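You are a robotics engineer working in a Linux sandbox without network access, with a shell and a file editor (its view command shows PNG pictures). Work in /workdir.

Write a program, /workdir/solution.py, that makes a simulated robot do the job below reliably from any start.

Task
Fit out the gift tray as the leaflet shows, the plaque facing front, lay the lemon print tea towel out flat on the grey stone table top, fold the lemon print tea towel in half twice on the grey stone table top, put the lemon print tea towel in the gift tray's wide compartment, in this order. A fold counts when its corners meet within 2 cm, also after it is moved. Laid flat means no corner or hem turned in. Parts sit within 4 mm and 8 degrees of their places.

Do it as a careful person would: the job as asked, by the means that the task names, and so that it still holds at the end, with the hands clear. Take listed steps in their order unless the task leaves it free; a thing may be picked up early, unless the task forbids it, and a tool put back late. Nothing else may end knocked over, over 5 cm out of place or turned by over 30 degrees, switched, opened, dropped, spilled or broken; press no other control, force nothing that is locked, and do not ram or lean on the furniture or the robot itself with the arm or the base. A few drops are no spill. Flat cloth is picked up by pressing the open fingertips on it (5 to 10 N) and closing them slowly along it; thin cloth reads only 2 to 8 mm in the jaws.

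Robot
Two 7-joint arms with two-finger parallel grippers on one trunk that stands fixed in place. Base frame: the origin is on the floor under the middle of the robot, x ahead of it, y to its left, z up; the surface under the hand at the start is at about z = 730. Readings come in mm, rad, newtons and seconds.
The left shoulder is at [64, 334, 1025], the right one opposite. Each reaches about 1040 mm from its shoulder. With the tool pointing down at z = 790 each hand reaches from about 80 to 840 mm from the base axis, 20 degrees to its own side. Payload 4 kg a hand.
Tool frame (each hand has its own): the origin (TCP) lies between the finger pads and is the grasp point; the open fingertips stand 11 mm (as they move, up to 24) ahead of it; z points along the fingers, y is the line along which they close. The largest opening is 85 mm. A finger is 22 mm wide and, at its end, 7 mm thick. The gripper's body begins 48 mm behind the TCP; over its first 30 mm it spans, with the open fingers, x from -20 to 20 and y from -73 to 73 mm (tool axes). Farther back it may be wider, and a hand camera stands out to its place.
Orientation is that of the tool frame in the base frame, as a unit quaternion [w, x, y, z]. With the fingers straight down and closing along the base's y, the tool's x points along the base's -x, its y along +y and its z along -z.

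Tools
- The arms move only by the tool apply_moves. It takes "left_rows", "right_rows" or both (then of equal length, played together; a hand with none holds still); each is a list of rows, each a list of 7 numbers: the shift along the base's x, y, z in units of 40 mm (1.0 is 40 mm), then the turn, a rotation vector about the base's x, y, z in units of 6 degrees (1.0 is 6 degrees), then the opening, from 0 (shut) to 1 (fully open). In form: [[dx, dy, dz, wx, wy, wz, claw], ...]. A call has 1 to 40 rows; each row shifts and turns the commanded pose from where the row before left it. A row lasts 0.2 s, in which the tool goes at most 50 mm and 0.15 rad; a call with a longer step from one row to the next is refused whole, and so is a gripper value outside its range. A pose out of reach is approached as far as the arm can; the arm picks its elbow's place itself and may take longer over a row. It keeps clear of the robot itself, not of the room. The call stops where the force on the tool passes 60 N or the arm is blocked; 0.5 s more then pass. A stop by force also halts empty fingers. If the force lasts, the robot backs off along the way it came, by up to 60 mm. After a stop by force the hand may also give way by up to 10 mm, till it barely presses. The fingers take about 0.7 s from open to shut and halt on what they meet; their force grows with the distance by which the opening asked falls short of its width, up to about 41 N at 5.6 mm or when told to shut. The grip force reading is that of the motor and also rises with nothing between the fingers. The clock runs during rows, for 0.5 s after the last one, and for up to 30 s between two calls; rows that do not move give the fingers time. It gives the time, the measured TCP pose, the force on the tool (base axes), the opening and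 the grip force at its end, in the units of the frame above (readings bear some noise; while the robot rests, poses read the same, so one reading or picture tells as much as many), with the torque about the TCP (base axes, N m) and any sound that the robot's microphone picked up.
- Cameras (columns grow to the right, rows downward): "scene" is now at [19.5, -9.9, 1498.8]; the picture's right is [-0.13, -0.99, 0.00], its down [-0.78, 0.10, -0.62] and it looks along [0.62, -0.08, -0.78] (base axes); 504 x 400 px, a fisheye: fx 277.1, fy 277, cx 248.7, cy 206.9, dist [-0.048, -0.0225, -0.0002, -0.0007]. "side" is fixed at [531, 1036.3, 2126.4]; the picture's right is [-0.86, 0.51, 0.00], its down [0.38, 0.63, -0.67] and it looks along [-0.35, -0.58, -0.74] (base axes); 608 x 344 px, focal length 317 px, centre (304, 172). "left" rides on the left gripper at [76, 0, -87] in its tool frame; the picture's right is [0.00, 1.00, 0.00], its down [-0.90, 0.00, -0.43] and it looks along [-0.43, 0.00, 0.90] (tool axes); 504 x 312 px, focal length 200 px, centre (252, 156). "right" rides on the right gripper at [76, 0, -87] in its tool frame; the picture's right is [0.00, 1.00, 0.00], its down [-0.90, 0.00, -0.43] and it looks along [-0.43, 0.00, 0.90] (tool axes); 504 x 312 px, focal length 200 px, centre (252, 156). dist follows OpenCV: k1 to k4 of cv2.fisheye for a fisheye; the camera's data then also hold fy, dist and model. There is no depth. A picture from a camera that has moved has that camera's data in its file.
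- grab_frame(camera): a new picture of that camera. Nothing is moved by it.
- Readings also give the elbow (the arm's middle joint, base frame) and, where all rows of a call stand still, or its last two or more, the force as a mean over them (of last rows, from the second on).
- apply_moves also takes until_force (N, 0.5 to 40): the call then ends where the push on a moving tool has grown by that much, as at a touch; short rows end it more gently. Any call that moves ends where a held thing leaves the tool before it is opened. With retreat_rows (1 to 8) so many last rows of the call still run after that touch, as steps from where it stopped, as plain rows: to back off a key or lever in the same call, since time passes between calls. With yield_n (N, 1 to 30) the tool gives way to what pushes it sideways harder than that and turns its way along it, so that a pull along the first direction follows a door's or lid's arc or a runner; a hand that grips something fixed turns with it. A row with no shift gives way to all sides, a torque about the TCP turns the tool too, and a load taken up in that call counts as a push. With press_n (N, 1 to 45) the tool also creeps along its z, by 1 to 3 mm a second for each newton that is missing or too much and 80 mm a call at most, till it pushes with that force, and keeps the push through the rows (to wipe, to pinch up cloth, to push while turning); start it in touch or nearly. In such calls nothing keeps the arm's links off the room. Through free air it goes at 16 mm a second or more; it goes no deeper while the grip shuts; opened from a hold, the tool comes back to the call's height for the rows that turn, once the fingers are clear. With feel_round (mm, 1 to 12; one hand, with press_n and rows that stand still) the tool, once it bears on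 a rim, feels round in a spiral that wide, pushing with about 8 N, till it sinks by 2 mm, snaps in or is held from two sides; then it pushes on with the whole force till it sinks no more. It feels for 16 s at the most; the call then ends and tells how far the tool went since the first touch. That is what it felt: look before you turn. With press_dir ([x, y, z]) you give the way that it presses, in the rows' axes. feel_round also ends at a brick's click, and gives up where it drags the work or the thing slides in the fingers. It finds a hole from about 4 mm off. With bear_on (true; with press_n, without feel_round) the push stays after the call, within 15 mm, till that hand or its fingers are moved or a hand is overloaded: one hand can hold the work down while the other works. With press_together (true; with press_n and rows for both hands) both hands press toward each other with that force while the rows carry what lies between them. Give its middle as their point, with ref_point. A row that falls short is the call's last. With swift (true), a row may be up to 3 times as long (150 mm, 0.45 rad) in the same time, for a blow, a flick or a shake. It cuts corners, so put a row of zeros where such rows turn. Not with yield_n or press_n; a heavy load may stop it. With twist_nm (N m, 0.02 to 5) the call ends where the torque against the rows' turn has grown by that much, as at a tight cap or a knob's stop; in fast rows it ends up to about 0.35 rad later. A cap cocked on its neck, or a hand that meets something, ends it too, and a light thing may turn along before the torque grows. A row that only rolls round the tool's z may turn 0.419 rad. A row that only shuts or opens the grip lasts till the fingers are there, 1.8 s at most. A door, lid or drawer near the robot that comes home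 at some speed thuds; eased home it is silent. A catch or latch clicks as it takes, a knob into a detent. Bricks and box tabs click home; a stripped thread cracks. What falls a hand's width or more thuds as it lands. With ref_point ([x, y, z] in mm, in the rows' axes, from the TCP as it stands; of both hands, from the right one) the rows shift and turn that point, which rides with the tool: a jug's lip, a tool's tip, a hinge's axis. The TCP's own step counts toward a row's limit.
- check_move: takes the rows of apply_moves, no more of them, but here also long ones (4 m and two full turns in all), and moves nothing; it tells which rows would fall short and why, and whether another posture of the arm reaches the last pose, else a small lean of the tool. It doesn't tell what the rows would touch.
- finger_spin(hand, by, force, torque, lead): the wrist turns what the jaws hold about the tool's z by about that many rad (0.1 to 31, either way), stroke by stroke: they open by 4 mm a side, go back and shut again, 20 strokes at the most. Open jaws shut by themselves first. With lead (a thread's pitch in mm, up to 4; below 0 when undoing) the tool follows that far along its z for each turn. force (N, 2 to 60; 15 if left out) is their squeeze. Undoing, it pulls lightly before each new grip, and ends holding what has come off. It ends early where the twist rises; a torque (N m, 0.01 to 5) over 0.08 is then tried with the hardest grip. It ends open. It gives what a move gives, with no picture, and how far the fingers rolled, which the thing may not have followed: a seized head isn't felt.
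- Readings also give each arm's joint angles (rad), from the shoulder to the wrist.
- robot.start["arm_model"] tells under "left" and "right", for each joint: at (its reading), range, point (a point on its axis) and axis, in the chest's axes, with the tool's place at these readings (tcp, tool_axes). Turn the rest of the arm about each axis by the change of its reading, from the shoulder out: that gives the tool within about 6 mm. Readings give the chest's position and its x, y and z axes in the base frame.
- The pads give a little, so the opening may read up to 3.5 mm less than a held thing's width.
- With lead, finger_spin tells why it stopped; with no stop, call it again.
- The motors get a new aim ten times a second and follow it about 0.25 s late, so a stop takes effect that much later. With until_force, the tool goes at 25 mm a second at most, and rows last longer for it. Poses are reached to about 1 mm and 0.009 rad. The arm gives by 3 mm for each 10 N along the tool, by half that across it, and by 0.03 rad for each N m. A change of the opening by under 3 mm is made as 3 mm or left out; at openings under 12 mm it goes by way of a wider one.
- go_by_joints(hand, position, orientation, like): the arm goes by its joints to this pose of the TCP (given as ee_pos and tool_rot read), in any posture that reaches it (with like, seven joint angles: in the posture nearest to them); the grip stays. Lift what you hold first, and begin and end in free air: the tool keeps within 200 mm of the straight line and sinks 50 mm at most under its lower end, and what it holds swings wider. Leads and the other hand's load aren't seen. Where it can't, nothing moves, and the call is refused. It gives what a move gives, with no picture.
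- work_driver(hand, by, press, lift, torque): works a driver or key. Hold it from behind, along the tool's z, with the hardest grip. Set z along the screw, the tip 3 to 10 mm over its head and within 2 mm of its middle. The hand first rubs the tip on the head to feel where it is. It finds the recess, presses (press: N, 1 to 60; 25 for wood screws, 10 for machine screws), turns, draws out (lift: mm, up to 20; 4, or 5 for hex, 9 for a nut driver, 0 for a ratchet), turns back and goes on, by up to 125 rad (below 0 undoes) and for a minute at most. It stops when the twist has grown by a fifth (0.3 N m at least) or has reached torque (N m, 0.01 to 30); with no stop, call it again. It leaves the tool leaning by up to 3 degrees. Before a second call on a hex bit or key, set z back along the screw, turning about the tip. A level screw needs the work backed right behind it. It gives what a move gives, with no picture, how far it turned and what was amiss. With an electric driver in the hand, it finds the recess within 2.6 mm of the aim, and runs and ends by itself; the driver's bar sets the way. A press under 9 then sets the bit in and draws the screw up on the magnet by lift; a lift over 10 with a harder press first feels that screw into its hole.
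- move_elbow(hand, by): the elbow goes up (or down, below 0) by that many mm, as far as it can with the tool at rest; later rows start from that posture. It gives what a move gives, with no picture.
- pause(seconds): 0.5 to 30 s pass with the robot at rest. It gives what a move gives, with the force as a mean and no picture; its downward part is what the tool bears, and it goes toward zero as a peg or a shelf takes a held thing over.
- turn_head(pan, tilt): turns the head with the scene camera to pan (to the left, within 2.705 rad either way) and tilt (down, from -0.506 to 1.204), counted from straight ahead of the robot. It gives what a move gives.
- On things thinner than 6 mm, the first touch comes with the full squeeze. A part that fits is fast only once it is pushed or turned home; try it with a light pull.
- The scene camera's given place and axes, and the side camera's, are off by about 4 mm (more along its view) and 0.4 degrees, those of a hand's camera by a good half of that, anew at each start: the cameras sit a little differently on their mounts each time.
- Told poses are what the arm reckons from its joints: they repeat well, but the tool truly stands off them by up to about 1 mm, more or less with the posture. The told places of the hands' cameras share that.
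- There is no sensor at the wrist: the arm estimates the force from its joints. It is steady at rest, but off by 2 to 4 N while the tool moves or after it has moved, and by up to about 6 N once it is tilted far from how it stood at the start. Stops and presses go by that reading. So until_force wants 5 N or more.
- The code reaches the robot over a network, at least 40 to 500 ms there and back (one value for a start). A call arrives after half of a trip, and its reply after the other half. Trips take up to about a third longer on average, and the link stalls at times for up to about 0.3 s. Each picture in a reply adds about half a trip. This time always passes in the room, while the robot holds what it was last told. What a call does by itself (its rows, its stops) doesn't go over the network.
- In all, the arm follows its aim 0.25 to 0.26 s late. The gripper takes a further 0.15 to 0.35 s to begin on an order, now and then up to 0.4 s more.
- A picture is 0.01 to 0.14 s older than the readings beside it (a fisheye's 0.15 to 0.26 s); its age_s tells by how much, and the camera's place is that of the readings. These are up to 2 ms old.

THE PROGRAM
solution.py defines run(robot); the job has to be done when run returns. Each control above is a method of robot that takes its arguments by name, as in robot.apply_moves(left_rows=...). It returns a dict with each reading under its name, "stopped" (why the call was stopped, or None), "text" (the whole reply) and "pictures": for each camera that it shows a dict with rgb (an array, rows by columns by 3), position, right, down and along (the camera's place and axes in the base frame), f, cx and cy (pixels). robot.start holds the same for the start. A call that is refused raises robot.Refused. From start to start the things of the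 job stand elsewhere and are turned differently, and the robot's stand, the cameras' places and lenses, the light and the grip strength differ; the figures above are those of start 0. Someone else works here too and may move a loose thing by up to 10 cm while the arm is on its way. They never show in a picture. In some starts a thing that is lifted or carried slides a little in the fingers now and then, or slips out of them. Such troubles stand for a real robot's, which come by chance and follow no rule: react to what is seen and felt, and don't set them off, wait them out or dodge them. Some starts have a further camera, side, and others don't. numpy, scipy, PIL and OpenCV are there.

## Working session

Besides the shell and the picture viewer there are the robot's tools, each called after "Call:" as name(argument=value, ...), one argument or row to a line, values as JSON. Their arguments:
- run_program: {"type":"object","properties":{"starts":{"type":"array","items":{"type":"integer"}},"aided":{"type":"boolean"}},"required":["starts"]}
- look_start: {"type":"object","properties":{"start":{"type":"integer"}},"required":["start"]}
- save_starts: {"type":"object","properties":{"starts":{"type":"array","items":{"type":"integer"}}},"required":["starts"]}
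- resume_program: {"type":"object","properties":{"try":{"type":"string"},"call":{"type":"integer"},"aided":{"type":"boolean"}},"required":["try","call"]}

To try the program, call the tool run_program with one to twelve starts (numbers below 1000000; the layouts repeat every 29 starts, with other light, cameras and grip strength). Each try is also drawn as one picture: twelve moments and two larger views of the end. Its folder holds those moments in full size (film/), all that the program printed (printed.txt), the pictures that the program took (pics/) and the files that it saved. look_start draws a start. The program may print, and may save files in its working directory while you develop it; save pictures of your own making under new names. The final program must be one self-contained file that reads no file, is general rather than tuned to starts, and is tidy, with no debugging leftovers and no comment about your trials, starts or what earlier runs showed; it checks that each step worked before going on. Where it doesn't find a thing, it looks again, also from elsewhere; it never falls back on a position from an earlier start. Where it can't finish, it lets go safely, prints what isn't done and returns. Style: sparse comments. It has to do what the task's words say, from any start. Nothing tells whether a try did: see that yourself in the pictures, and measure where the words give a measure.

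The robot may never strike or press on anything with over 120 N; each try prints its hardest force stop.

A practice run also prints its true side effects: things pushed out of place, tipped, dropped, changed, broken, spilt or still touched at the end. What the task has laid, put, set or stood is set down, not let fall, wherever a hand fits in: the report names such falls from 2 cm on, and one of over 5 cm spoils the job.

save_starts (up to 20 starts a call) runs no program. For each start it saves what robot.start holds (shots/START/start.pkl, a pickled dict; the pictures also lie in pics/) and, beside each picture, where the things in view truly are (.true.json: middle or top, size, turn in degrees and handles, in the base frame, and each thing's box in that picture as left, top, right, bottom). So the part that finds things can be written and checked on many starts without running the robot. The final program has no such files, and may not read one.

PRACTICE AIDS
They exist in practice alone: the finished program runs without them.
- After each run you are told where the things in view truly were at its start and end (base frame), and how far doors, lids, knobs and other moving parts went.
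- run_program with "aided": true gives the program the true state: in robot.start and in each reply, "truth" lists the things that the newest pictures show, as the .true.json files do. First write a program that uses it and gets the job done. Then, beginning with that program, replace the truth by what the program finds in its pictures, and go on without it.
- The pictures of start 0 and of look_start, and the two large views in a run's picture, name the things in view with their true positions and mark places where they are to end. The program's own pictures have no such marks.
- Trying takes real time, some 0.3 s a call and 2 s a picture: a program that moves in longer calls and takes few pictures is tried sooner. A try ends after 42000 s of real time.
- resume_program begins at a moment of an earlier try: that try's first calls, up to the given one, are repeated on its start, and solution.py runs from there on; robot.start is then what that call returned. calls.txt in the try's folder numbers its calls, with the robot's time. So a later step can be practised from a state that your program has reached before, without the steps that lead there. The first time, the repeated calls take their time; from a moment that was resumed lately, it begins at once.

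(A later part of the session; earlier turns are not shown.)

```bash
mkdir -p /workdir/sim; cd /workdir/sim; cat > sp.py <<'E'
import mujoco,time,numpy as np,sys
def model(nx=19,ny=14,dt=0.002,solver='CG',it=30,young=3e4,integ='implicitfast',selfc='auto'):
    return f'''<mujoco><option timestep="{dt}" solver="{solver}" iterations="{it}" tolerance="1e-6" integrator="{integ}" jacobian="sparse" viscosity="0" density="1.2"/>
<size memory="80M"/>
<worldbody><geom type="plane" size="1 1 .1" friction="0.5"/>
<flexcomp name="t" type="grid" dim="2" count="{nx} {ny} 1" spacing="{.45/(nx-1)} {.32/(ny-1)} .01" mass="0.04" radius="0.001" pos="0 0 .25" euler="80 20 0">
<edge equality="true" damping="0.001" solref="0.004 1"/><contact selfcollide="{selfc}" internal="false" solref="0.004 1" friction="0.5" condim="3"/>
<elasticity young="{young}" poisson="0" thickness="0.001" elastic2d="bend" damping="0"/></flexcomp></worldbody></mujoco>'''
for kw in ({},{'solver':'Newton','it':5},{'nx':16,'ny':12},{'nx':16,'ny':12,'integ':'Euler'},{'nx':16,'ny':12,'selfc':'bvh'},{'nx':16,'ny':12,'selfc':'sap'}):
    try:
        m=mujoco.MjModel.from_xml_string(model(**kw)); d=mujoco.MjData(m); t=time.time(); n=int(1.0/m.opt.timestep)
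        for i in range(n): mujoco.mj_step(m,d)
        print(kw,'%.1f s/s'%(time.time()-t),d.ncon,d.nefc,d.flexvert_xpos[:,2].max().round(3),d.solver_niter[0])
    except Exception as e: print(kw,e)
E
timeout 300 python sp.py; for b in egl osmesa; do MUJOCO_GL=$b python -c "
import mujoco
m=mujoco.MjModel.from_xml_string('<mujoco/>'); r=mujoco.Renderer(m,100,100); print('$b ok')" 2>&1 | tail -1; done
```

```text
{} 0.9 s/s 77 1041 0.047 30
{'solver': 'Newton', 'it': 5} 3.2 s/s 81 1057 0.029 5
{'nx': 16, 'ny': 12} 0.6 s/s 79 837 0.032 30
{'nx': 16, 'ny': 12, 'integ': 'Euler'} 0.5 s/s 65 781 0.029 30
{'nx': 16, 'ny': 12, 'selfc': 'bvh'} 0.8 s/s 83 853 0.008 30
{'nx': 16, 'ny': 12, 'selfc': 'sap'} 0.6 s/s 79 837 0.032 30
AttributeError: 'NoneType' object has no attribute 'eglQueryString'
AttributeError: 'NoneType' object has no attribute 'glGetError'
```

```bash
cd /workdir && ls -la . src sim old runs 2>/dev/null | head -120 && wc -l src/*.py
```

```text
.:
total 216
drwxr-xr-x 10 agent agent  4096 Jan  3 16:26 .
drwxr-xr-x 22 root  root   4096 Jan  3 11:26 ..
-rw-r--r--  1 agent agent  1459 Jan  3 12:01 base0.py
-rw-r--r--  1 agent agent   653 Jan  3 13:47 cm.py
-rw-r--r--  1 agent agent  2323 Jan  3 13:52 dev.py
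-rw-r--r--  1 agent agent  4028 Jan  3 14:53 exp_head.py
-rw-r--r--  1 agent agent  3254 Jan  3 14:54 fake.py
-rw-r--r--  1 agent agent  1817 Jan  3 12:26 iktest.py
-rw-r--r--  1 agent agent  4079 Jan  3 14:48 leaflets.pkl
-rw-r--r--  1 agent agent   517 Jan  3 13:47 lg.py
-rw-r--r--  1 agent agent   881 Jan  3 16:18 lg2.py
-rw-r--r--  1 agent agent   736 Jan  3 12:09 lib.py
-rw-r--r--  1 agent agent   705 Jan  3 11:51 mont.py
drwxr-xr-x  2 agent agent  4096 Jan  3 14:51 old
-rw-r--r--  1 agent agent     0 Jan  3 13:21 out.txt
drwxr-xr-x  2 agent agent  4096 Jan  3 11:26 pics
drwxr-xr-x 56 agent agent  4096 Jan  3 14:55 runs
drwxr-xr-x 31 agent agent  4096 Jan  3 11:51 shots
-rw-r--r--  1 agent agent   472 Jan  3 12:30 show.py
drwxr-xr-x  2 agent agent  4096 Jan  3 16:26 sim
-rw-r--r--  1 agent agent 56871 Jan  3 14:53 solution.py
drwxr-xr-x  2 agent agent  4096 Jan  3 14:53 src
drwxr-xr-x  3 agent agent  4096 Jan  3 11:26 start0
-rw-r--r--  1 agent agent   444 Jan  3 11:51 summ.py
-rw-r--r--  1 agent agent 52122 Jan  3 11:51 summ.txt
-rw-r--r--  1 agent agent   609 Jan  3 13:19 t1.py
-rw-r--r--  1 agent agent  2311 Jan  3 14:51 t2.py
-rw-r--r--  1 agent agent   269 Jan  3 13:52 truth.py
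drwxr-xr-x  2 agent agent  4096 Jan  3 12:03 v
-rw-r--r--  1 agent agent   879 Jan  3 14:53 x1.py

old:
total 40
drwxr-xr-x  2 agent agent  4096 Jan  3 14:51 .
drwxr-xr-x 10 agent agent  4096 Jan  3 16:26 ..
-rw-r--r--  1 agent agent 10717 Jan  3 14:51 t_cloth_v2.py
-rw-r--r--  1 agent agent 18047 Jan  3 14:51 u_towel_v2.py

runs:
total 224
drwxr-xr-x 56 agent agent 4096 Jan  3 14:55 .
drwxr-xr-x 10 agent agent 4096 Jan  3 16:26 ..
drwxr-xr-x  4 agent agent 4096 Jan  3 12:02 003_start1
drwxr-xr-x  4 agent agent 4096 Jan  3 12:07 004_start1
drwxr-xr-x  4 agent agent 4096 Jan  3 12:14 005_start13
drwxr-xr-x  4 agent agent 4096 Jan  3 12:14 005_start23
drwxr-xr-x  4 agent agent 4096 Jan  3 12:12 005_start9
drwxr-xr-x  4 agent agent 4096 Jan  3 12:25 006_start0
drwxr-xr-x  4 agent agent 4096 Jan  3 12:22 006_start1
drwxr-xr-x  4 agent agent 4096 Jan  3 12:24 006_start11
drwxr-xr-x  4 agent agent 4096 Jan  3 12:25 006_start13
drwxr-xr-x  4 agent agent 4096 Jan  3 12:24 006_start14
drwxr-xr-x  4 agent agent 4096 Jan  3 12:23 006_start20
drwxr-xr-x  4 agent agent 4096 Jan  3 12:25 006_start6
drwxr-xr-x  4 agent agent 4096 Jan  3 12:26 006_start8
drwxr-xr-x  4 agent agent 4096 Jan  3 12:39 007_start0
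drwxr-xr-x  4 agent agent 4096 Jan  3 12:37 007_start11
drwxr-xr-x  4 agent agent 4096 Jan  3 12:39 007_start6
drwxr-xr-x  4 agent agent 4096 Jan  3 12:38 007_start8
drwxr-xr-x  4 agent agent 4096 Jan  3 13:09 008_start8
drwxr-xr-x  4 agent agent 4096 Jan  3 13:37 009_start0
drwxr-xr-x  4 agent agent 4096 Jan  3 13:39 009_start11
drwxr-xr-x  4 agent agent 4096 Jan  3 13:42 009_start13
drwxr-xr-x  4 agent agent 4096 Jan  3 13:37 009_start14
drwxr-xr-x  4 agent agent 4096 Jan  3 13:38 009_start18
drwxr-xr-x  4 agent agent 4096 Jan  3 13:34 009_start20
drwxr-xr-x  4 agent agent 4096 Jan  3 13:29 009_start27
drwxr-xr-x  4 agent agent 4096 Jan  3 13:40 009_start3
drwxr-xr-x  4 agent agent 4096 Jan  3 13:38 009_start4
drwxr-xr-x  4 agent agent 4096 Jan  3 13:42 009_start6
drwxr-xr-x  4 agent agent 4096 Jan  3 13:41 009_start7
drwxr-xr-x  4 agent agent 4096 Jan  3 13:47 009_start8
drwxr-xr-x  4 agent agent 4096 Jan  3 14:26 010_start0
drwxr-xr-x  4 agent agent 4096 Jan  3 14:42 010_start10
drwxr-xr-x  4 agent agent 4096 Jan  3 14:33 010_start12
drwxr-xr-x  4 agent agent 4096 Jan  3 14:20 010_start14
drwxr-xr-x  4 agent agent 4096 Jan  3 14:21 010_start17
drwxr-xr-x  4 agent agent 4096 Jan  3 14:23 010_start19
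drwxr-xr-x  4 agent agent 4096 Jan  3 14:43 010_start22
drwxr-xr-x  4 agent agent 4096 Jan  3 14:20 010_start27
drwxr-xr-x  4 agent agent 4096 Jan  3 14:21 010_start3
drwxr-xr-x  4 agent agent 4096 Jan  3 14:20 010_start4
drwxr-xr-x  4 agent agent 4096 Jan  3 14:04 010_start6
drwxr-xr-x  4 agent agent 4096 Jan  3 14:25 010_start8
drwxr-xr-x  4 agent agent 4096 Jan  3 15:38 011_start0
drwxr-xr-x  4 agent agent 4096 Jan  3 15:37 011_start10
drwxr-xr-x  4 agent agent 4096 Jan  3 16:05 011_start12
drwxr-xr-x  4 agent agent 4096 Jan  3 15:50 011_start14
drwxr-xr-x  4 agent agent 4096 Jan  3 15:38 011_start17
drwxr-xr-x  4 agent agent 4096 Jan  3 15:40 011_start19
drwxr-xr-x  4 agent agent 4096 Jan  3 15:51 011_start22
drwxr-xr-x  4 agent agent 4096 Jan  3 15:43 011_start27
drwxr-xr-x  4 agent agent 4096 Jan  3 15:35 011_start3
drwxr-xr-x  4 agent agent 4096 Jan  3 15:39 011_start4
drwxr-xr-x  4 agent agent 4096 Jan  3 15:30 011_start6
drwxr-xr-x  4 agent agent 4096 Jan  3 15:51 011_start8

sim:
total 12
drwxr-xr-x  2 agent agent 4096 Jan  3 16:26 .
drwxr-xr-x 10 agent agent 4096 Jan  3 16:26 ..
-rw-r--r--  1 agent agent 1294 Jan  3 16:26 sp.py

src:
total 76
drwxr-xr-x  2 agent agent  4096 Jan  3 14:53 .
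drwxr-xr-x 10 agent agent  4096 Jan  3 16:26 ..
-rw-r--r--  1 agent agent  4926 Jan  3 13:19 a_rig.py
-rw-r--r--  1 agent agent  1437 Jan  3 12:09 b_cam.py
-rw-r--r--  1 agent agent  5956 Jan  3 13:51 c_arm.py
-rw-r--r--  1 agent agent  4547 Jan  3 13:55 d_motion.py
-rw-r--r--  1 agent agent  6074 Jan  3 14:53 e_see.py
-rw-r--r--  1 agent agent  7887 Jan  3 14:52 t_cloth.py
-rw-r--r--  1 agent agent 18800 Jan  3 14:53 u_towel.py
-rw-r--r--  1 agent agent  2337 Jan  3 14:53 v_fold.py
  144 src/a_rig.py
   35 src/b_cam.py
  134 src/c_arm.py
   96 src/d_motion.py
  143 src/e_see.py
  148 src/t_cloth.py
  339 src/u_towel.py
   40 src/v_fold.py
 1079 total
```

```bash
cd /workdir && cat src/a_rig.py src/b_cam.py src/c_arm.py
```

```text
import numpy as np
import cv2
from scipy import ndimage
from scipy.optimize import least_squares, minimize
from scipy.spatial.transform import Rotation

HANDS = ("left", "right")
JAW = 85.0
CAMERA_AT = np.array([76.0, 0.0, -87.0])
UP = np.array([0.0, 0.0, 1.0])


class Trouble(Exception):
    pass


class Slipped(Trouble):
    pass


def unit(v):
    v = np.asarray(v, float)
    return v / np.maximum(np.linalg.norm(v, axis=-1, keepdims=True), 1e-9)


def norm(v):
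    return float(np.linalg.norm(v))


def wrap(a):
    return (a + 180.0) % 360.0 - 180.0


def heading(v):
    return float(np.degrees(np.arctan2(v[1], v[0])))


def direction(yaw):
    return np.array([np.cos(np.radians(yaw)), np.sin(np.radians(yaw)), 0.0])


def at(p, z):
    return np.array([p[0], p[1], z], float)


def turn(axis, degrees):
    return Rotation.from_rotvec(unit(axis) * np.radians(degrees)).as_matrix()


def rotvec(R):
    return Rotation.from_matrix(R).as_rotvec()


def tool(yaw, pitch=0.0, roll=0.0):
    """Fingers down, camera side toward yaw; pitch swings the fingertips toward the camera side."""
    down = np.diag([1.0, -1.0, -1.0])
    return turn(UP, yaw) @ turn([0, 1, 0], -pitch) @ turn([1, 0, 0], roll) @ down


class Rig:
    """The robot, with its newest readings and the poses that were last commanded."""

    def __init__(self, robot):
        self.robot = robot
        self.now = dict(robot.start)
        self.aim = {h: self.pose(h) for h in HANDS}
        self.claw = {h: float(np.clip(self.width(h) / JAW, 0, 1)) for h in HANDS}

    def call(self, name, **args):
        reply = getattr(self.robot, name)(**args)
        self.now.update(reply)
        self.reply = reply
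        return reply

    def pos(self, h):
        return np.array(self.now[h + "_ee_pos"], float)

    def rot(self, h):
        w, x, y, z = self.now[h + "_tool_rot"]
        return Rotation.from_quat([x, y, z, w]).as_matrix()

    def pose(self, h):
        return self.pos(h), self.rot(h)

    def width(self, h):
        return float(self.now[h + "_gripper_width"])

    def force(self, h):
        return np.array(self.now[h + "_contact_force"], float)

    def joints(self, h):
        return np.array(self.now[h + "_joint angles"], float)

    def play(self, tracks, **options):
        """Plays equally long lists of (position, rotation, claw), one entry a row."""
        n = len(next(iter(tracks.values())))
        for i in range(0, n, 40):
            rows = {}
            for h, track in tracks.items():
                p0, R0 = self.aim[h]
                rows[h + "_rows"] = []
                for p, R, claw in track[i:i + 40]:
                    row = [*((p - p0) / 40), *(np.degrees(rotvec(R @ R0.T)) / 6), np.clip(claw, 0, 1)]
                    rows[h + "_rows"].append([round(float(v), 5) for v in row])
                    p0, R0 = p, R
                self.aim[h], self.claw[h] = (p0, R0), claw
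            reply = self.call("apply_moves", **rows, **options)
            stopped = reply["stopped"] or ("out of reach" if "out of reach" in reply["text"] else None)
            if stopped or "press_n" in options or "yield_n" in options:
                for h in tracks:
                    self.aim[h] = self.pose(h)
            if stopped:
                return stopped
        return None

    def move(self, goals, step=45.0, swing=8.0, **options):
        """Moves one or both hands through equally many waypoints (position, rotation[, claw])."""
        tracks = {h: [] for h in goals}
        last = {h: (*self.aim[h], self.claw[h]) for h in goals}
        for k in range(len(next(iter(goals.values())))):
            legs, n = {}, 1
            for h, way in goals.items():
                p0, R0, c0 = last[h]
                p = p0 if way[k][0] is None else np.asarray(way[k][0], float)
                R = R0 if way[k][1] is None else way[k][1]
                c = way[k][2] if len(way[k]) > 2 else c0
                w = rotvec(R @ R0.T)
                n = max(n, int(np.ceil(norm(p - p0) / step)), int(np.ceil(np.degrees(norm(w)) / swing)))
                legs[h], last[h] = (p0, R0, p, w, c), (p, R, c)
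            for h, (p0, R0, p, w, c) in legs.items():
                for t in np.arange(1, n + 1) / n:
                    tracks[h].append((p0 + t * (p - p0), Rotation.from_rotvec(t * w).as_matrix() @ R0, c))
        return self.play(tracks, **options)

    def go(self, h, p=None, R=None, claw=None, **options):
        return self.move({h: [(p, R, self.claw[h] if claw is None else claw)]}, **options)

    def grip(self, hands, opening, rows=1, **options):
        hands = [hands] if isinstance(hands, str) else hands
        return self.play({h: [(*self.aim[h], c) for c in np.linspace(self.claw[h], opening / JAW, rows + 1)[1:]]
                          for h in hands}, **options)

    def frame(self, camera):
        return self.call("grab_frame", camera=camera)["pictures"][camera]


def project(pic, points):
    """Pixels of base-frame points; far outside the picture for those behind the camera."""
    d = np.asarray(points, float) - pic["position"]
    x, y, z = d @ pic["right"], d @ pic["down"], d @ pic["along"]
    if pic.get("model") == "fisheye":
        r = np.hypot(x, y) + 1e-9
        t = np.arctan2(r, z)
        k = pic["dist"]
        s = t * (1 + k[0] * t ** 2 + k[1] * t ** 4 + k[2] * t ** 6 + k[3] * t ** 8) / r
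        seen = t < 1.05
    else:
        s = 1 / np.maximum(z, 1e-3)
        seen = z > 5
    uv = np.stack([pic["cx"] + pic["f"] * s * x, pic["cy"] + pic.get("fy", pic["f"]) * s * y], -1) - 0.5
    return np.where(seen[..., None], uv, -1e4)


def rays(pic, uv):
    uv = np.asarray(uv, float) + 0.5
    x, y = (uv[..., 0] - pic["cx"]) / pic["f"], (uv[..., 1] - pic["cy"]) / pic.get("fy", pic["f"])
    if pic.get("model") == "fisheye":
        r = np.hypot(x, y) + 1e-9
        k, t = pic["dist"], r
        for _ in range(12):
            t = np.minimum(r / (1 + k[0] * t ** 2 + k[1] * t ** 4 + k[2] * t ** 6 + k[3] * t ** 8), 1.4)
        x, y = x * np.tan(t) / r, y * np.tan(t) / r
    return x[..., None] * pic["right"] + y[..., None] * pic["down"] + pic["along"]


def on_level(pic, uv, z):
    """Where the rays through these pixels meet the level z."""
    d = rays(pic, uv)
    return pic["position"] + d * ((z - pic["position"][2]) / np.minimum(d[..., 2], -1e-3))[..., None]


UPPER_ARM, FOREARM, HAND_LENGTH = 421.0, 314.0, 310.0


class Place:
    """A level frame: an origin and a heading."""

    def __init__(self, origin, yaw):
        self.origin, self.yaw = np.array(origin, float), float(wrap(yaw))
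        self.R = turn(UP, self.yaw)

    def out(self, points):
        return np.asarray(points, float) @ self.R.T + self.origin

    def into(self, points):
        return (np.asarray(points, float) - self.origin) @ self.R


def box(place, low, high):
    """Signed distance to a box given in a frame."""
    middle, half = (np.add(low, high)) / 2, (np.subtract(high, low)) / 2

    def distance(points):
        d = np.abs(place.into(points) - middle) - half
        return np.linalg.norm(np.maximum(d, 0), axis=-1) + np.minimum(d.max(-1), 0)
    return distance


def post(foot, radius, height):
    """Signed distance to an upright cylinder."""
    def distance(points):
        d = points - foot
        d = np.stack([np.hypot(d[..., 0], d[..., 1]) - radius, d[..., 2] - height], -1)
        return np.linalg.norm(np.maximum(d, 0), axis=-1) + np.minimum(d.max(-1), 0)
    return distance


def spheres(middles, radii):
    """Signed distance to a set of spheres."""
    return lambda points: (np.linalg.norm(points[..., None, :] - middles, axis=-1) - radii).min(-1)


def tip_ahead(opening):
    return 11 + 13.5 * np.sqrt(max(1 - (opening / JAW) ** 2.2, 0))


def hand_balls(opening):
    """Spheres (x, y, z, radius) that cover a hand, in its tool frame."""
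    w, tip = opening / 2, tip_ahead(opening)
    half = [(x, w + 3.5, tip - z, 3.5) for x in (-7.5, 0, 7.5) for z in (3.5, 11, 19)]
    half += [(x, w + 7, tip - 30, 7) for x in (-6, 6)] + [(x, w + 10, tip - 45, 12) for x in (-7, 7)]
    knuckle = 52 + opening * 0.11
    half += [(x, (w + 10 + knuckle) / 2, tip - 60, 12) for x in (-8, 8)]
    half += [(x, y, z, 12) for x in (-8, 8) for y in (knuckle, 30) for z in (-60, -78)] + [(58, 26, -160, 20)]
    balls = half + [(x, -y, z, r) for x, y, z, r in half]
    balls += [(0, 0, -66, 18), (0, 0, -105, 39), (0, 0, -135, 40), (78, 0, -100, 22), (55, 0, -115, 18)]
    return np.array(balls + [(0, 0, z, 48) for z in (-170, -205, -240, -275, -310)])


def split(R):
    """The yaw of the camera side and the lean, as a level rotation vector."""
    axis = np.cross(-UP, R[:, 2])
    lean = unit(axis) * np.arctan2(norm(axis), -R[2, 2])
    return heading(Rotation.from_rotvec(-lean).apply(R[:, 0])), lean


def joined(yaw, lean):
    return Rotation.from_rotvec(lean).as_matrix() @ tool(yaw)


class Arm:
    """What one arm can reach with its elbow up."""

    def __init__(self, hand, start):
        points = np.array(start["arm_model"][hand]["point"]) + start["chest position"]
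        self.hand, self.shoulder = hand, at(points[0], points[1][2])

    def azimuth(self, p):
        return heading(p - self.shoulder)

    def elbow(self, wrist):
        line = wrist - self.shoulder
        d = np.clip(np.linalg.norm(line, axis=-1, keepdims=True), 120, UPPER_ARM + FOREARM - 0.1)
        along = (d * d + UPPER_ARM ** 2 - FOREARM ** 2) / (2 * d)
        line = unit(line)
        return self.shoulder + along * line + np.sqrt(UPPER_ARM ** 2 - along ** 2) * unit(UP - line * line[..., 2:])

    def strain(self, p, R):
        """0 for an easy pose; from 1 on, a joint is too near its end. Takes arrays of poses too."""
        angle = lambda a, b: np.degrees(np.arccos(np.clip((a * b).sum(-1), -1, 1)))
        wrist = p - HAND_LENGTH * R[..., 2]
        out = wrist - self.shoulder
        fore, side = unit(wrist - self.elbow(wrist)), unit(np.cross(UP, out))
        hinge = unit(np.cross(fore, R[..., 2]) + 0.1 * side)
        hinge = hinge * np.where((hinge * side).sum(-1, keepdims=True) > 0, 1, -1)
        d, radius = np.linalg.norm(out, axis=-1), np.linalg.norm(out[..., :2], axis=-1)
        return np.max([0 * d, (d - 685) / 35, (315 - d) / 45, (220 - radius) / 70, (angle(fore, R[..., 2]) - 95) / 14,
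                       (angle(-hinge, R[..., 1]) - 135) / 28, (angle(hinge, side) - 55) / 35], axis=0)

    def balls(self, p, R, opening):
        hand = hand_balls(opening)
        wrist = p - HAND_LENGTH * R[:, 2]
        elbow = self.elbow(wrist)
        links = np.vstack([np.linspace(wrist, elbow, 6)[1:], np.linspace(elbow, self.shoulder, 7)[1:]])
        return np.vstack([hand[:, :3] @ R.T + p, links]), np.r_[hand[:, 3], np.full(len(links), 55.0)]

    def eased(self, point, R, ahead=0.0, axis=None, most=76):
        """The pose that puts a point this far ahead of the TCP in its place, leant from R no more than is needed."""
        axis = direction(self.azimuth(point) - 90) if axis is None else axis
        leans = np.arange(-most, most + 1, 2.0)
        Rs = Rotation.from_rotvec(np.radians(leans)[:, None] * axis).as_matrix() @ R
        ps = point - ahead * Rs[..., 2]
        k = np.argmin(np.maximum(self.strain(ps, Rs), 0.5) + np.abs(leans) / 2000)
        return ps[k], Rs[k]

    def between(self, a, b):
        """Poses from a to b that keep the wrist off the shoulder and the last joint off its end."""
        ends = []
        for p, R in (a, b):
            yaw, lean = split(R)
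            wrist = p - HAND_LENGTH * R[:, 2]
            ends.append(np.r_[wrist[:2], p[2], lean, wrap(yaw - self.azimuth(wrist))])
        least = min(330, *(norm(e[:2] - self.shoulder[:2]) for e in ends))
        n = int(max(norm(ends[1][:3] - ends[0][:3]) / 60, abs(ends[1][6] - ends[0][6]) / 30,
                    norm(ends[1][3:6] - ends[0][3:6]) / 0.3)) + 1
        poses = []
        for t in np.arange(1, n) / n:
            e = ends[0] + t * (ends[1] - ends[0])
            out = at(e[:2] - self.shoulder[:2], 0)
            wrist = self.shoulder + unit(out) * max(norm(out), least + (330 - least) * np.sin(np.pi * t))
            R = joined(e[6] + heading(out), e[3:6])
            poses.append((at(wrist + HAND_LENGTH * R[:, 2], e[2]), R))
        return poses + [b]
```

```bash
cd /workdir && cat src/d_motion.py src/e_see.py
```

```text
class Mover(Rig):
    """Moves that mind the arms' reach and the room."""

    def __init__(self, robot):
        super().__init__(robot)
        self.arm = {h: Arm(h, robot.start) for h in HANDS}
        self.table = None
        self.solids = {}

    def clearance(self, h, p, R, opening, skip=()):
        points, radii = self.arm[h].balls(p, R, opening)
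        gaps = [(distance(points) - radii).min() for name, group in self.solids.items() if name not in skip
                for distance in group]
        return min(gaps, default=100.0)

    def apart(self, poses):
        (a, ra), (b, rb) = (self.arm[h].balls(*poses[h], 50) for h in HANDS)
        return float((np.linalg.norm(a[:, None] - b[None], axis=-1) - ra[:, None] - rb[None]).min())

    def cost(self, h, p, R, opening, skip=(), rises=(0,), room=12.0):
        """Infinite for a pose out of reach or in collision; small for an easy one with room around it."""
        strain = max(self.arm[h].strain(p + rise * UP, R) for rise in rises)
        if strain >= 1:
            return np.inf
        gap = min(self.clearance(h, p + rise * UP, R, opening, skip) for rise in rises)
        return np.inf if gap < 1 else strain ** 2 + 3 * max(0, 1 - gap / room) ** 2

    def there(self, h, p, R, mm=6.0, degrees=3.0):
        return norm(self.pos(h) - p) < mm and np.degrees(norm(rotvec(R @ self.rot(h).T))) < degrees

    def raise_elbow(self, h):
        p, R = self.pose(h)
        top = self.arm[h].elbow(p - HAND_LENGTH * R[:, 2])
        elbow = np.array(self.now[h + "_elbow"])
        if norm(top - elbow) > 60:
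            self.call("move_elbow", hand=h, by=float(max(top[2] - elbow[2], 0) + 10))

    def route(self, h, p, R, height):
        p0, R0 = self.aim[h]
        a, b = (at(p0, max(p0[2], height)), R0), (at(p, max(p[2], height)), R)
        return [a] + self.arm[h].between(a, b) + [(np.asarray(p, float), R)]

    def travel(self, h, p, R, height=0.0, opening=None, step=45.0):
        """Goes to a pose by way of the given height."""
        for attempt in range(3):
            claw = self.claw[h] if opening is None else opening / JAW
            way = [(q, S, claw) for q, S in self.route(h, p, R, height)]
            way[0] = way[0][:2]
            stopped = self.move({h: way}, step=step)
            if self.there(h, p, R):
                return self.raise_elbow(h)
            if stopped and "left the tool" in stopped:
                raise Slipped(h)
            self.aim[h] = self.pose(h)
            back = unit(at(self.arm[h].shoulder + [420, 0, 0] - self.pos(h), 0))
            self.go(h, self.pos(h) + 25 * back + [0, 0, 20 if self.pos(h)[2] < 1000 else -20])
            self.raise_elbow(h)
        raise Trouble(f"the {h} hand does not get to {np.round(p)}")

    def touch(self, h, p, force=6.0):
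        """Moves toward p till something is met; tells whether it was."""
        stopped = self.go(h, p, until_force=force)
        if stopped and "left the tool" in stopped:
            raise Slipped(h)
        return bool(stopped)

    def view_pose(self, h, target, distance, yaws=None, pitch=15.0):
        """A pose whose camera has the target in the part of the picture that the fingers leave free."""
        arm, best = self.arm[h], (np.inf, None)
        base = arm.azimuth(target)
        for rank, yaw in enumerate(base + np.arange(-150, 151, 30) if yaws is None else yaws):
            for extra in (0, -15, 15, 30, 45):
                R = tool(yaw, pitch + extra)
                p = target - distance * (R @ unit([-0.22, 0, 1])) - R @ CAMERA_AT
                cost = self.cost(h, p, R, JAW, room=35) + abs(extra) / 25
                cost += np.degrees(norm(rotvec(R @ self.aim[h][1].T))) / 250 if yaws is None else rank / 10
                best = min(best, (cost, (p, R)), key=lambda b: b[0])
        if best[1] is None:
            raise Trouble(f"no view of {np.round(target)} for the {h} hand")
        return best[1]

    def look(self, h, target, distance, yaws=None, pitch=15.0, opening=JAW):
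        p, R = self.view_pose(h, np.asarray(target, float), distance, yaws, pitch)
        self.travel(h, p, R, min(p[2], 880), opening)
        return self.frame(h)

    def park(self, h):
        side = 1 if h == "left" else -1
        arm = self.arm[h]
        p = at(arm.shoulder + 430 * direction(20 * side), 1080)
        if self.table is not None:
            inside = self.table.into(p)
            p = self.table.out([inside[0], max(inside[1], -440), inside[2]])
        self.travel(h, p, tool(arm.azimuth(p)), 880)


class Sheet:
    """A level grid for pictures drawn from straight above."""

    def __init__(self, place, low, high, step):
        self.place, self.low, self.step = place, np.array(low, float), step
        a, b = np.meshgrid(*(np.arange(low[i], high[i], step) for i in (0, 1)), indexing="ij")
        self.points = place.out(np.stack([a, b, 0 * a], -1))

    def index(self, p):
        return (self.place.into(p)[..., :2] - self.low) / self.step

    def point(self, index):
        flat = np.asarray(index, float) * self.step + self.low
        return self.place.out(np.concatenate([flat, 0 * flat[..., :1]], -1))

    def sample(self, image, p):
        index = self.index(p)
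        values = ndimage.map_coordinates(np.asarray(image, np.float32), index.reshape(-1, 2).T, order=1)
        return values.reshape(index.shape[:-1])

    def glare(self, colour):
        return cv2.GaussianBlur(colour[..., 2], (0, 0), 16 / self.step)

    def draw(self, pics, height=0.0):
        """Colours at this height, each from the picture that shows the spot best, and where there are any."""
        points = self.points + height * UP
        colour, best = np.ones(points.shape, np.float32), np.zeros(points.shape[:2])
        for pic in pics:
            uv = project(pic, points).astype(np.float32)
            line = pic["position"] - points
            far = np.linalg.norm(line, axis=-1)
            worth = cv2.remap(pic["free"], uv[..., 0], uv[..., 1], cv2.INTER_NEAREST) * (line[..., 2] / far) ** 2 / far
            seen = cv2.remap(pic["colour"], uv[..., 0], uv[..., 1], cv2.INTER_CUBIC, borderMode=cv2.BORDER_REPLICATE)
            if len(pics) > 1:
                worth /= 1 + 60 * np.maximum(self.glare(seen) - 1.08, 0)
            colour[worth > best] = seen[worth > best]
            best = np.maximum(best, worth)
        return np.maximum(colour, 0.01), best > 0


def pixels(pic):
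    rows, columns = pic["rgb"].shape[:2]
    return np.stack(np.meshgrid(np.arange(columns), np.arange(rows)), -1)


def free_of(pic, points, radii):
    """The pixels that none of these spheres cover."""
    small = rays(pic, pixels(pic)[1::3, 1::3])
    small /= np.linalg.norm(small, axis=-1, keepdims=True)
    line = points - pic["position"]
    far = np.linalg.norm(line, axis=-1)
    outside = far > radii + 12
    reach = np.cos(np.arcsin(radii[outside] / far[outside]))
    free = ~(small @ (line / far[:, None])[outside].T > reach).any(-1)
    free = cv2.erode(free.astype(np.uint8), np.ones((3, 3)))
    return cv2.resize(free, pic["rgb"].shape[1::-1], interpolation=cv2.INTER_NEAREST)


def grey_of(rgb):
    """The commonest nearly grey colour among these pixels."""
    rgb = rgb[(rgb.min(-1) > 40) & (rgb.max(-1) < 250)].astype(float)
    cast = np.log(rgb[:, [0, 2]] / rgb[:, [1]])
    middle = np.zeros(2)
    for radius in (0.22, 0.12, 0.07, 0.05):
        near = np.linalg.norm(cast - middle, axis=1) < radius
        if near.sum() < 50:
            return np.full(3, 150.0)
        middle = np.median(cast[near], 0)
    return np.median(rgb[near], 0)


def tints(colour, blur=0.0):
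    """How light, how much more yellow than blue, and how much more red than green."""
    r, g, b = np.moveaxis(cv2.GaussianBlur(colour, (0, 0), blur) if blur else colour, -1, 0)
    light = (r + g + b) / 3
    return light, ((r + g) / 2 - b) / (light + 0.05), (r - g) / (r + g + 0.1)


def disc(radius):
    r = max(int(round(radius)), 1)
    return cv2.getStructuringElement(cv2.MORPH_ELLIPSE, (2 * r + 1, 2 * r + 1))


def opened(mask, radius):
    return cv2.morphologyEx(mask.astype(np.uint8), cv2.MORPH_OPEN, disc(radius)) > 0


def closed(mask, radius):
    return cv2.morphologyEx(mask.astype(np.uint8), cv2.MORPH_CLOSE, disc(radius)) > 0


def blobs(mask, least=1):
    """The connected parts of a mask, the largest first."""
    labels, _ = ndimage.label(mask)
    sizes = np.bincount(labels.ravel())[1:]
    return [labels == i + 1 for i in np.argsort(-sizes)[:12] if sizes[i] >= least]


class Seer(Mover):
    """Adds to each picture its colours relative to the table's grey, and what the arms leave free."""

    def __init__(self, robot):
        super().__init__(robot)
        self.grey = {}

    def floor(self):
        return self.table.origin[2]

    def room(self, points):
        """How far these points of the table lie from the things on it and from its front edge."""
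        gaps = [distance(points) for name, group in self.solids.items() if name != "arm" for distance in group]
        return np.min(gaps + [self.table.into(points)[..., 0]], axis=0)

    def prepared(self, camera, pic):
        pic = dict(pic)
        for key in ("position", "right", "down", "along"):
            pic[key] = np.array(pic[key], float)
        points, radii = [], []
        for h in HANDS:
            (p, R), hand = self.pose(h), hand_balls(self.width(h))
            hand = hand[(hand[:, 2] > -90) | (h != camera)]
            points.append(hand[:, :3] @ R.T + p)
            radii.append(hand[:, 3] + (2 if h == camera else 8))
            if h != camera:
                joints = [p - HAND_LENGTH * R[:, 2], self.now[h + "_elbow"], self.arm[h].shoulder]
                points += [np.linspace(a, b, 12) for a, b in zip(joints, joints[1:])]
                radii.append(np.full(24, 58.0))
        pic["free"] = free_of(pic, np.vstack(points), np.concatenate(radii))
        spots = on_level(pic, pixels(pic)[::3, ::3], self.floor())
        bare = (box(self.table, (20, -570, -5), (600, 570, 5))(spots) < 0) & (self.room(spots + UP) > 20)
        rgb = pic["rgb"][::3, ::3][bare & (pic["free"][::3, ::3] > 0)]
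        if camera not in self.grey:
            self.grey[camera] = grey_of(rgb)
        colour = rgb / self.grey[camera]
        grey = colour[np.ptp(colour, axis=1) < 0.07 * colour[:, 1], 1]
        level = np.median(grey) if len(grey) > 500 else 1.0
        pic["colour"] = (pic["rgb"] / self.grey[camera] / level).astype(np.float32)
        return pic

    def frame(self, camera):
        return self.prepared(camera, super().frame(camera))
```

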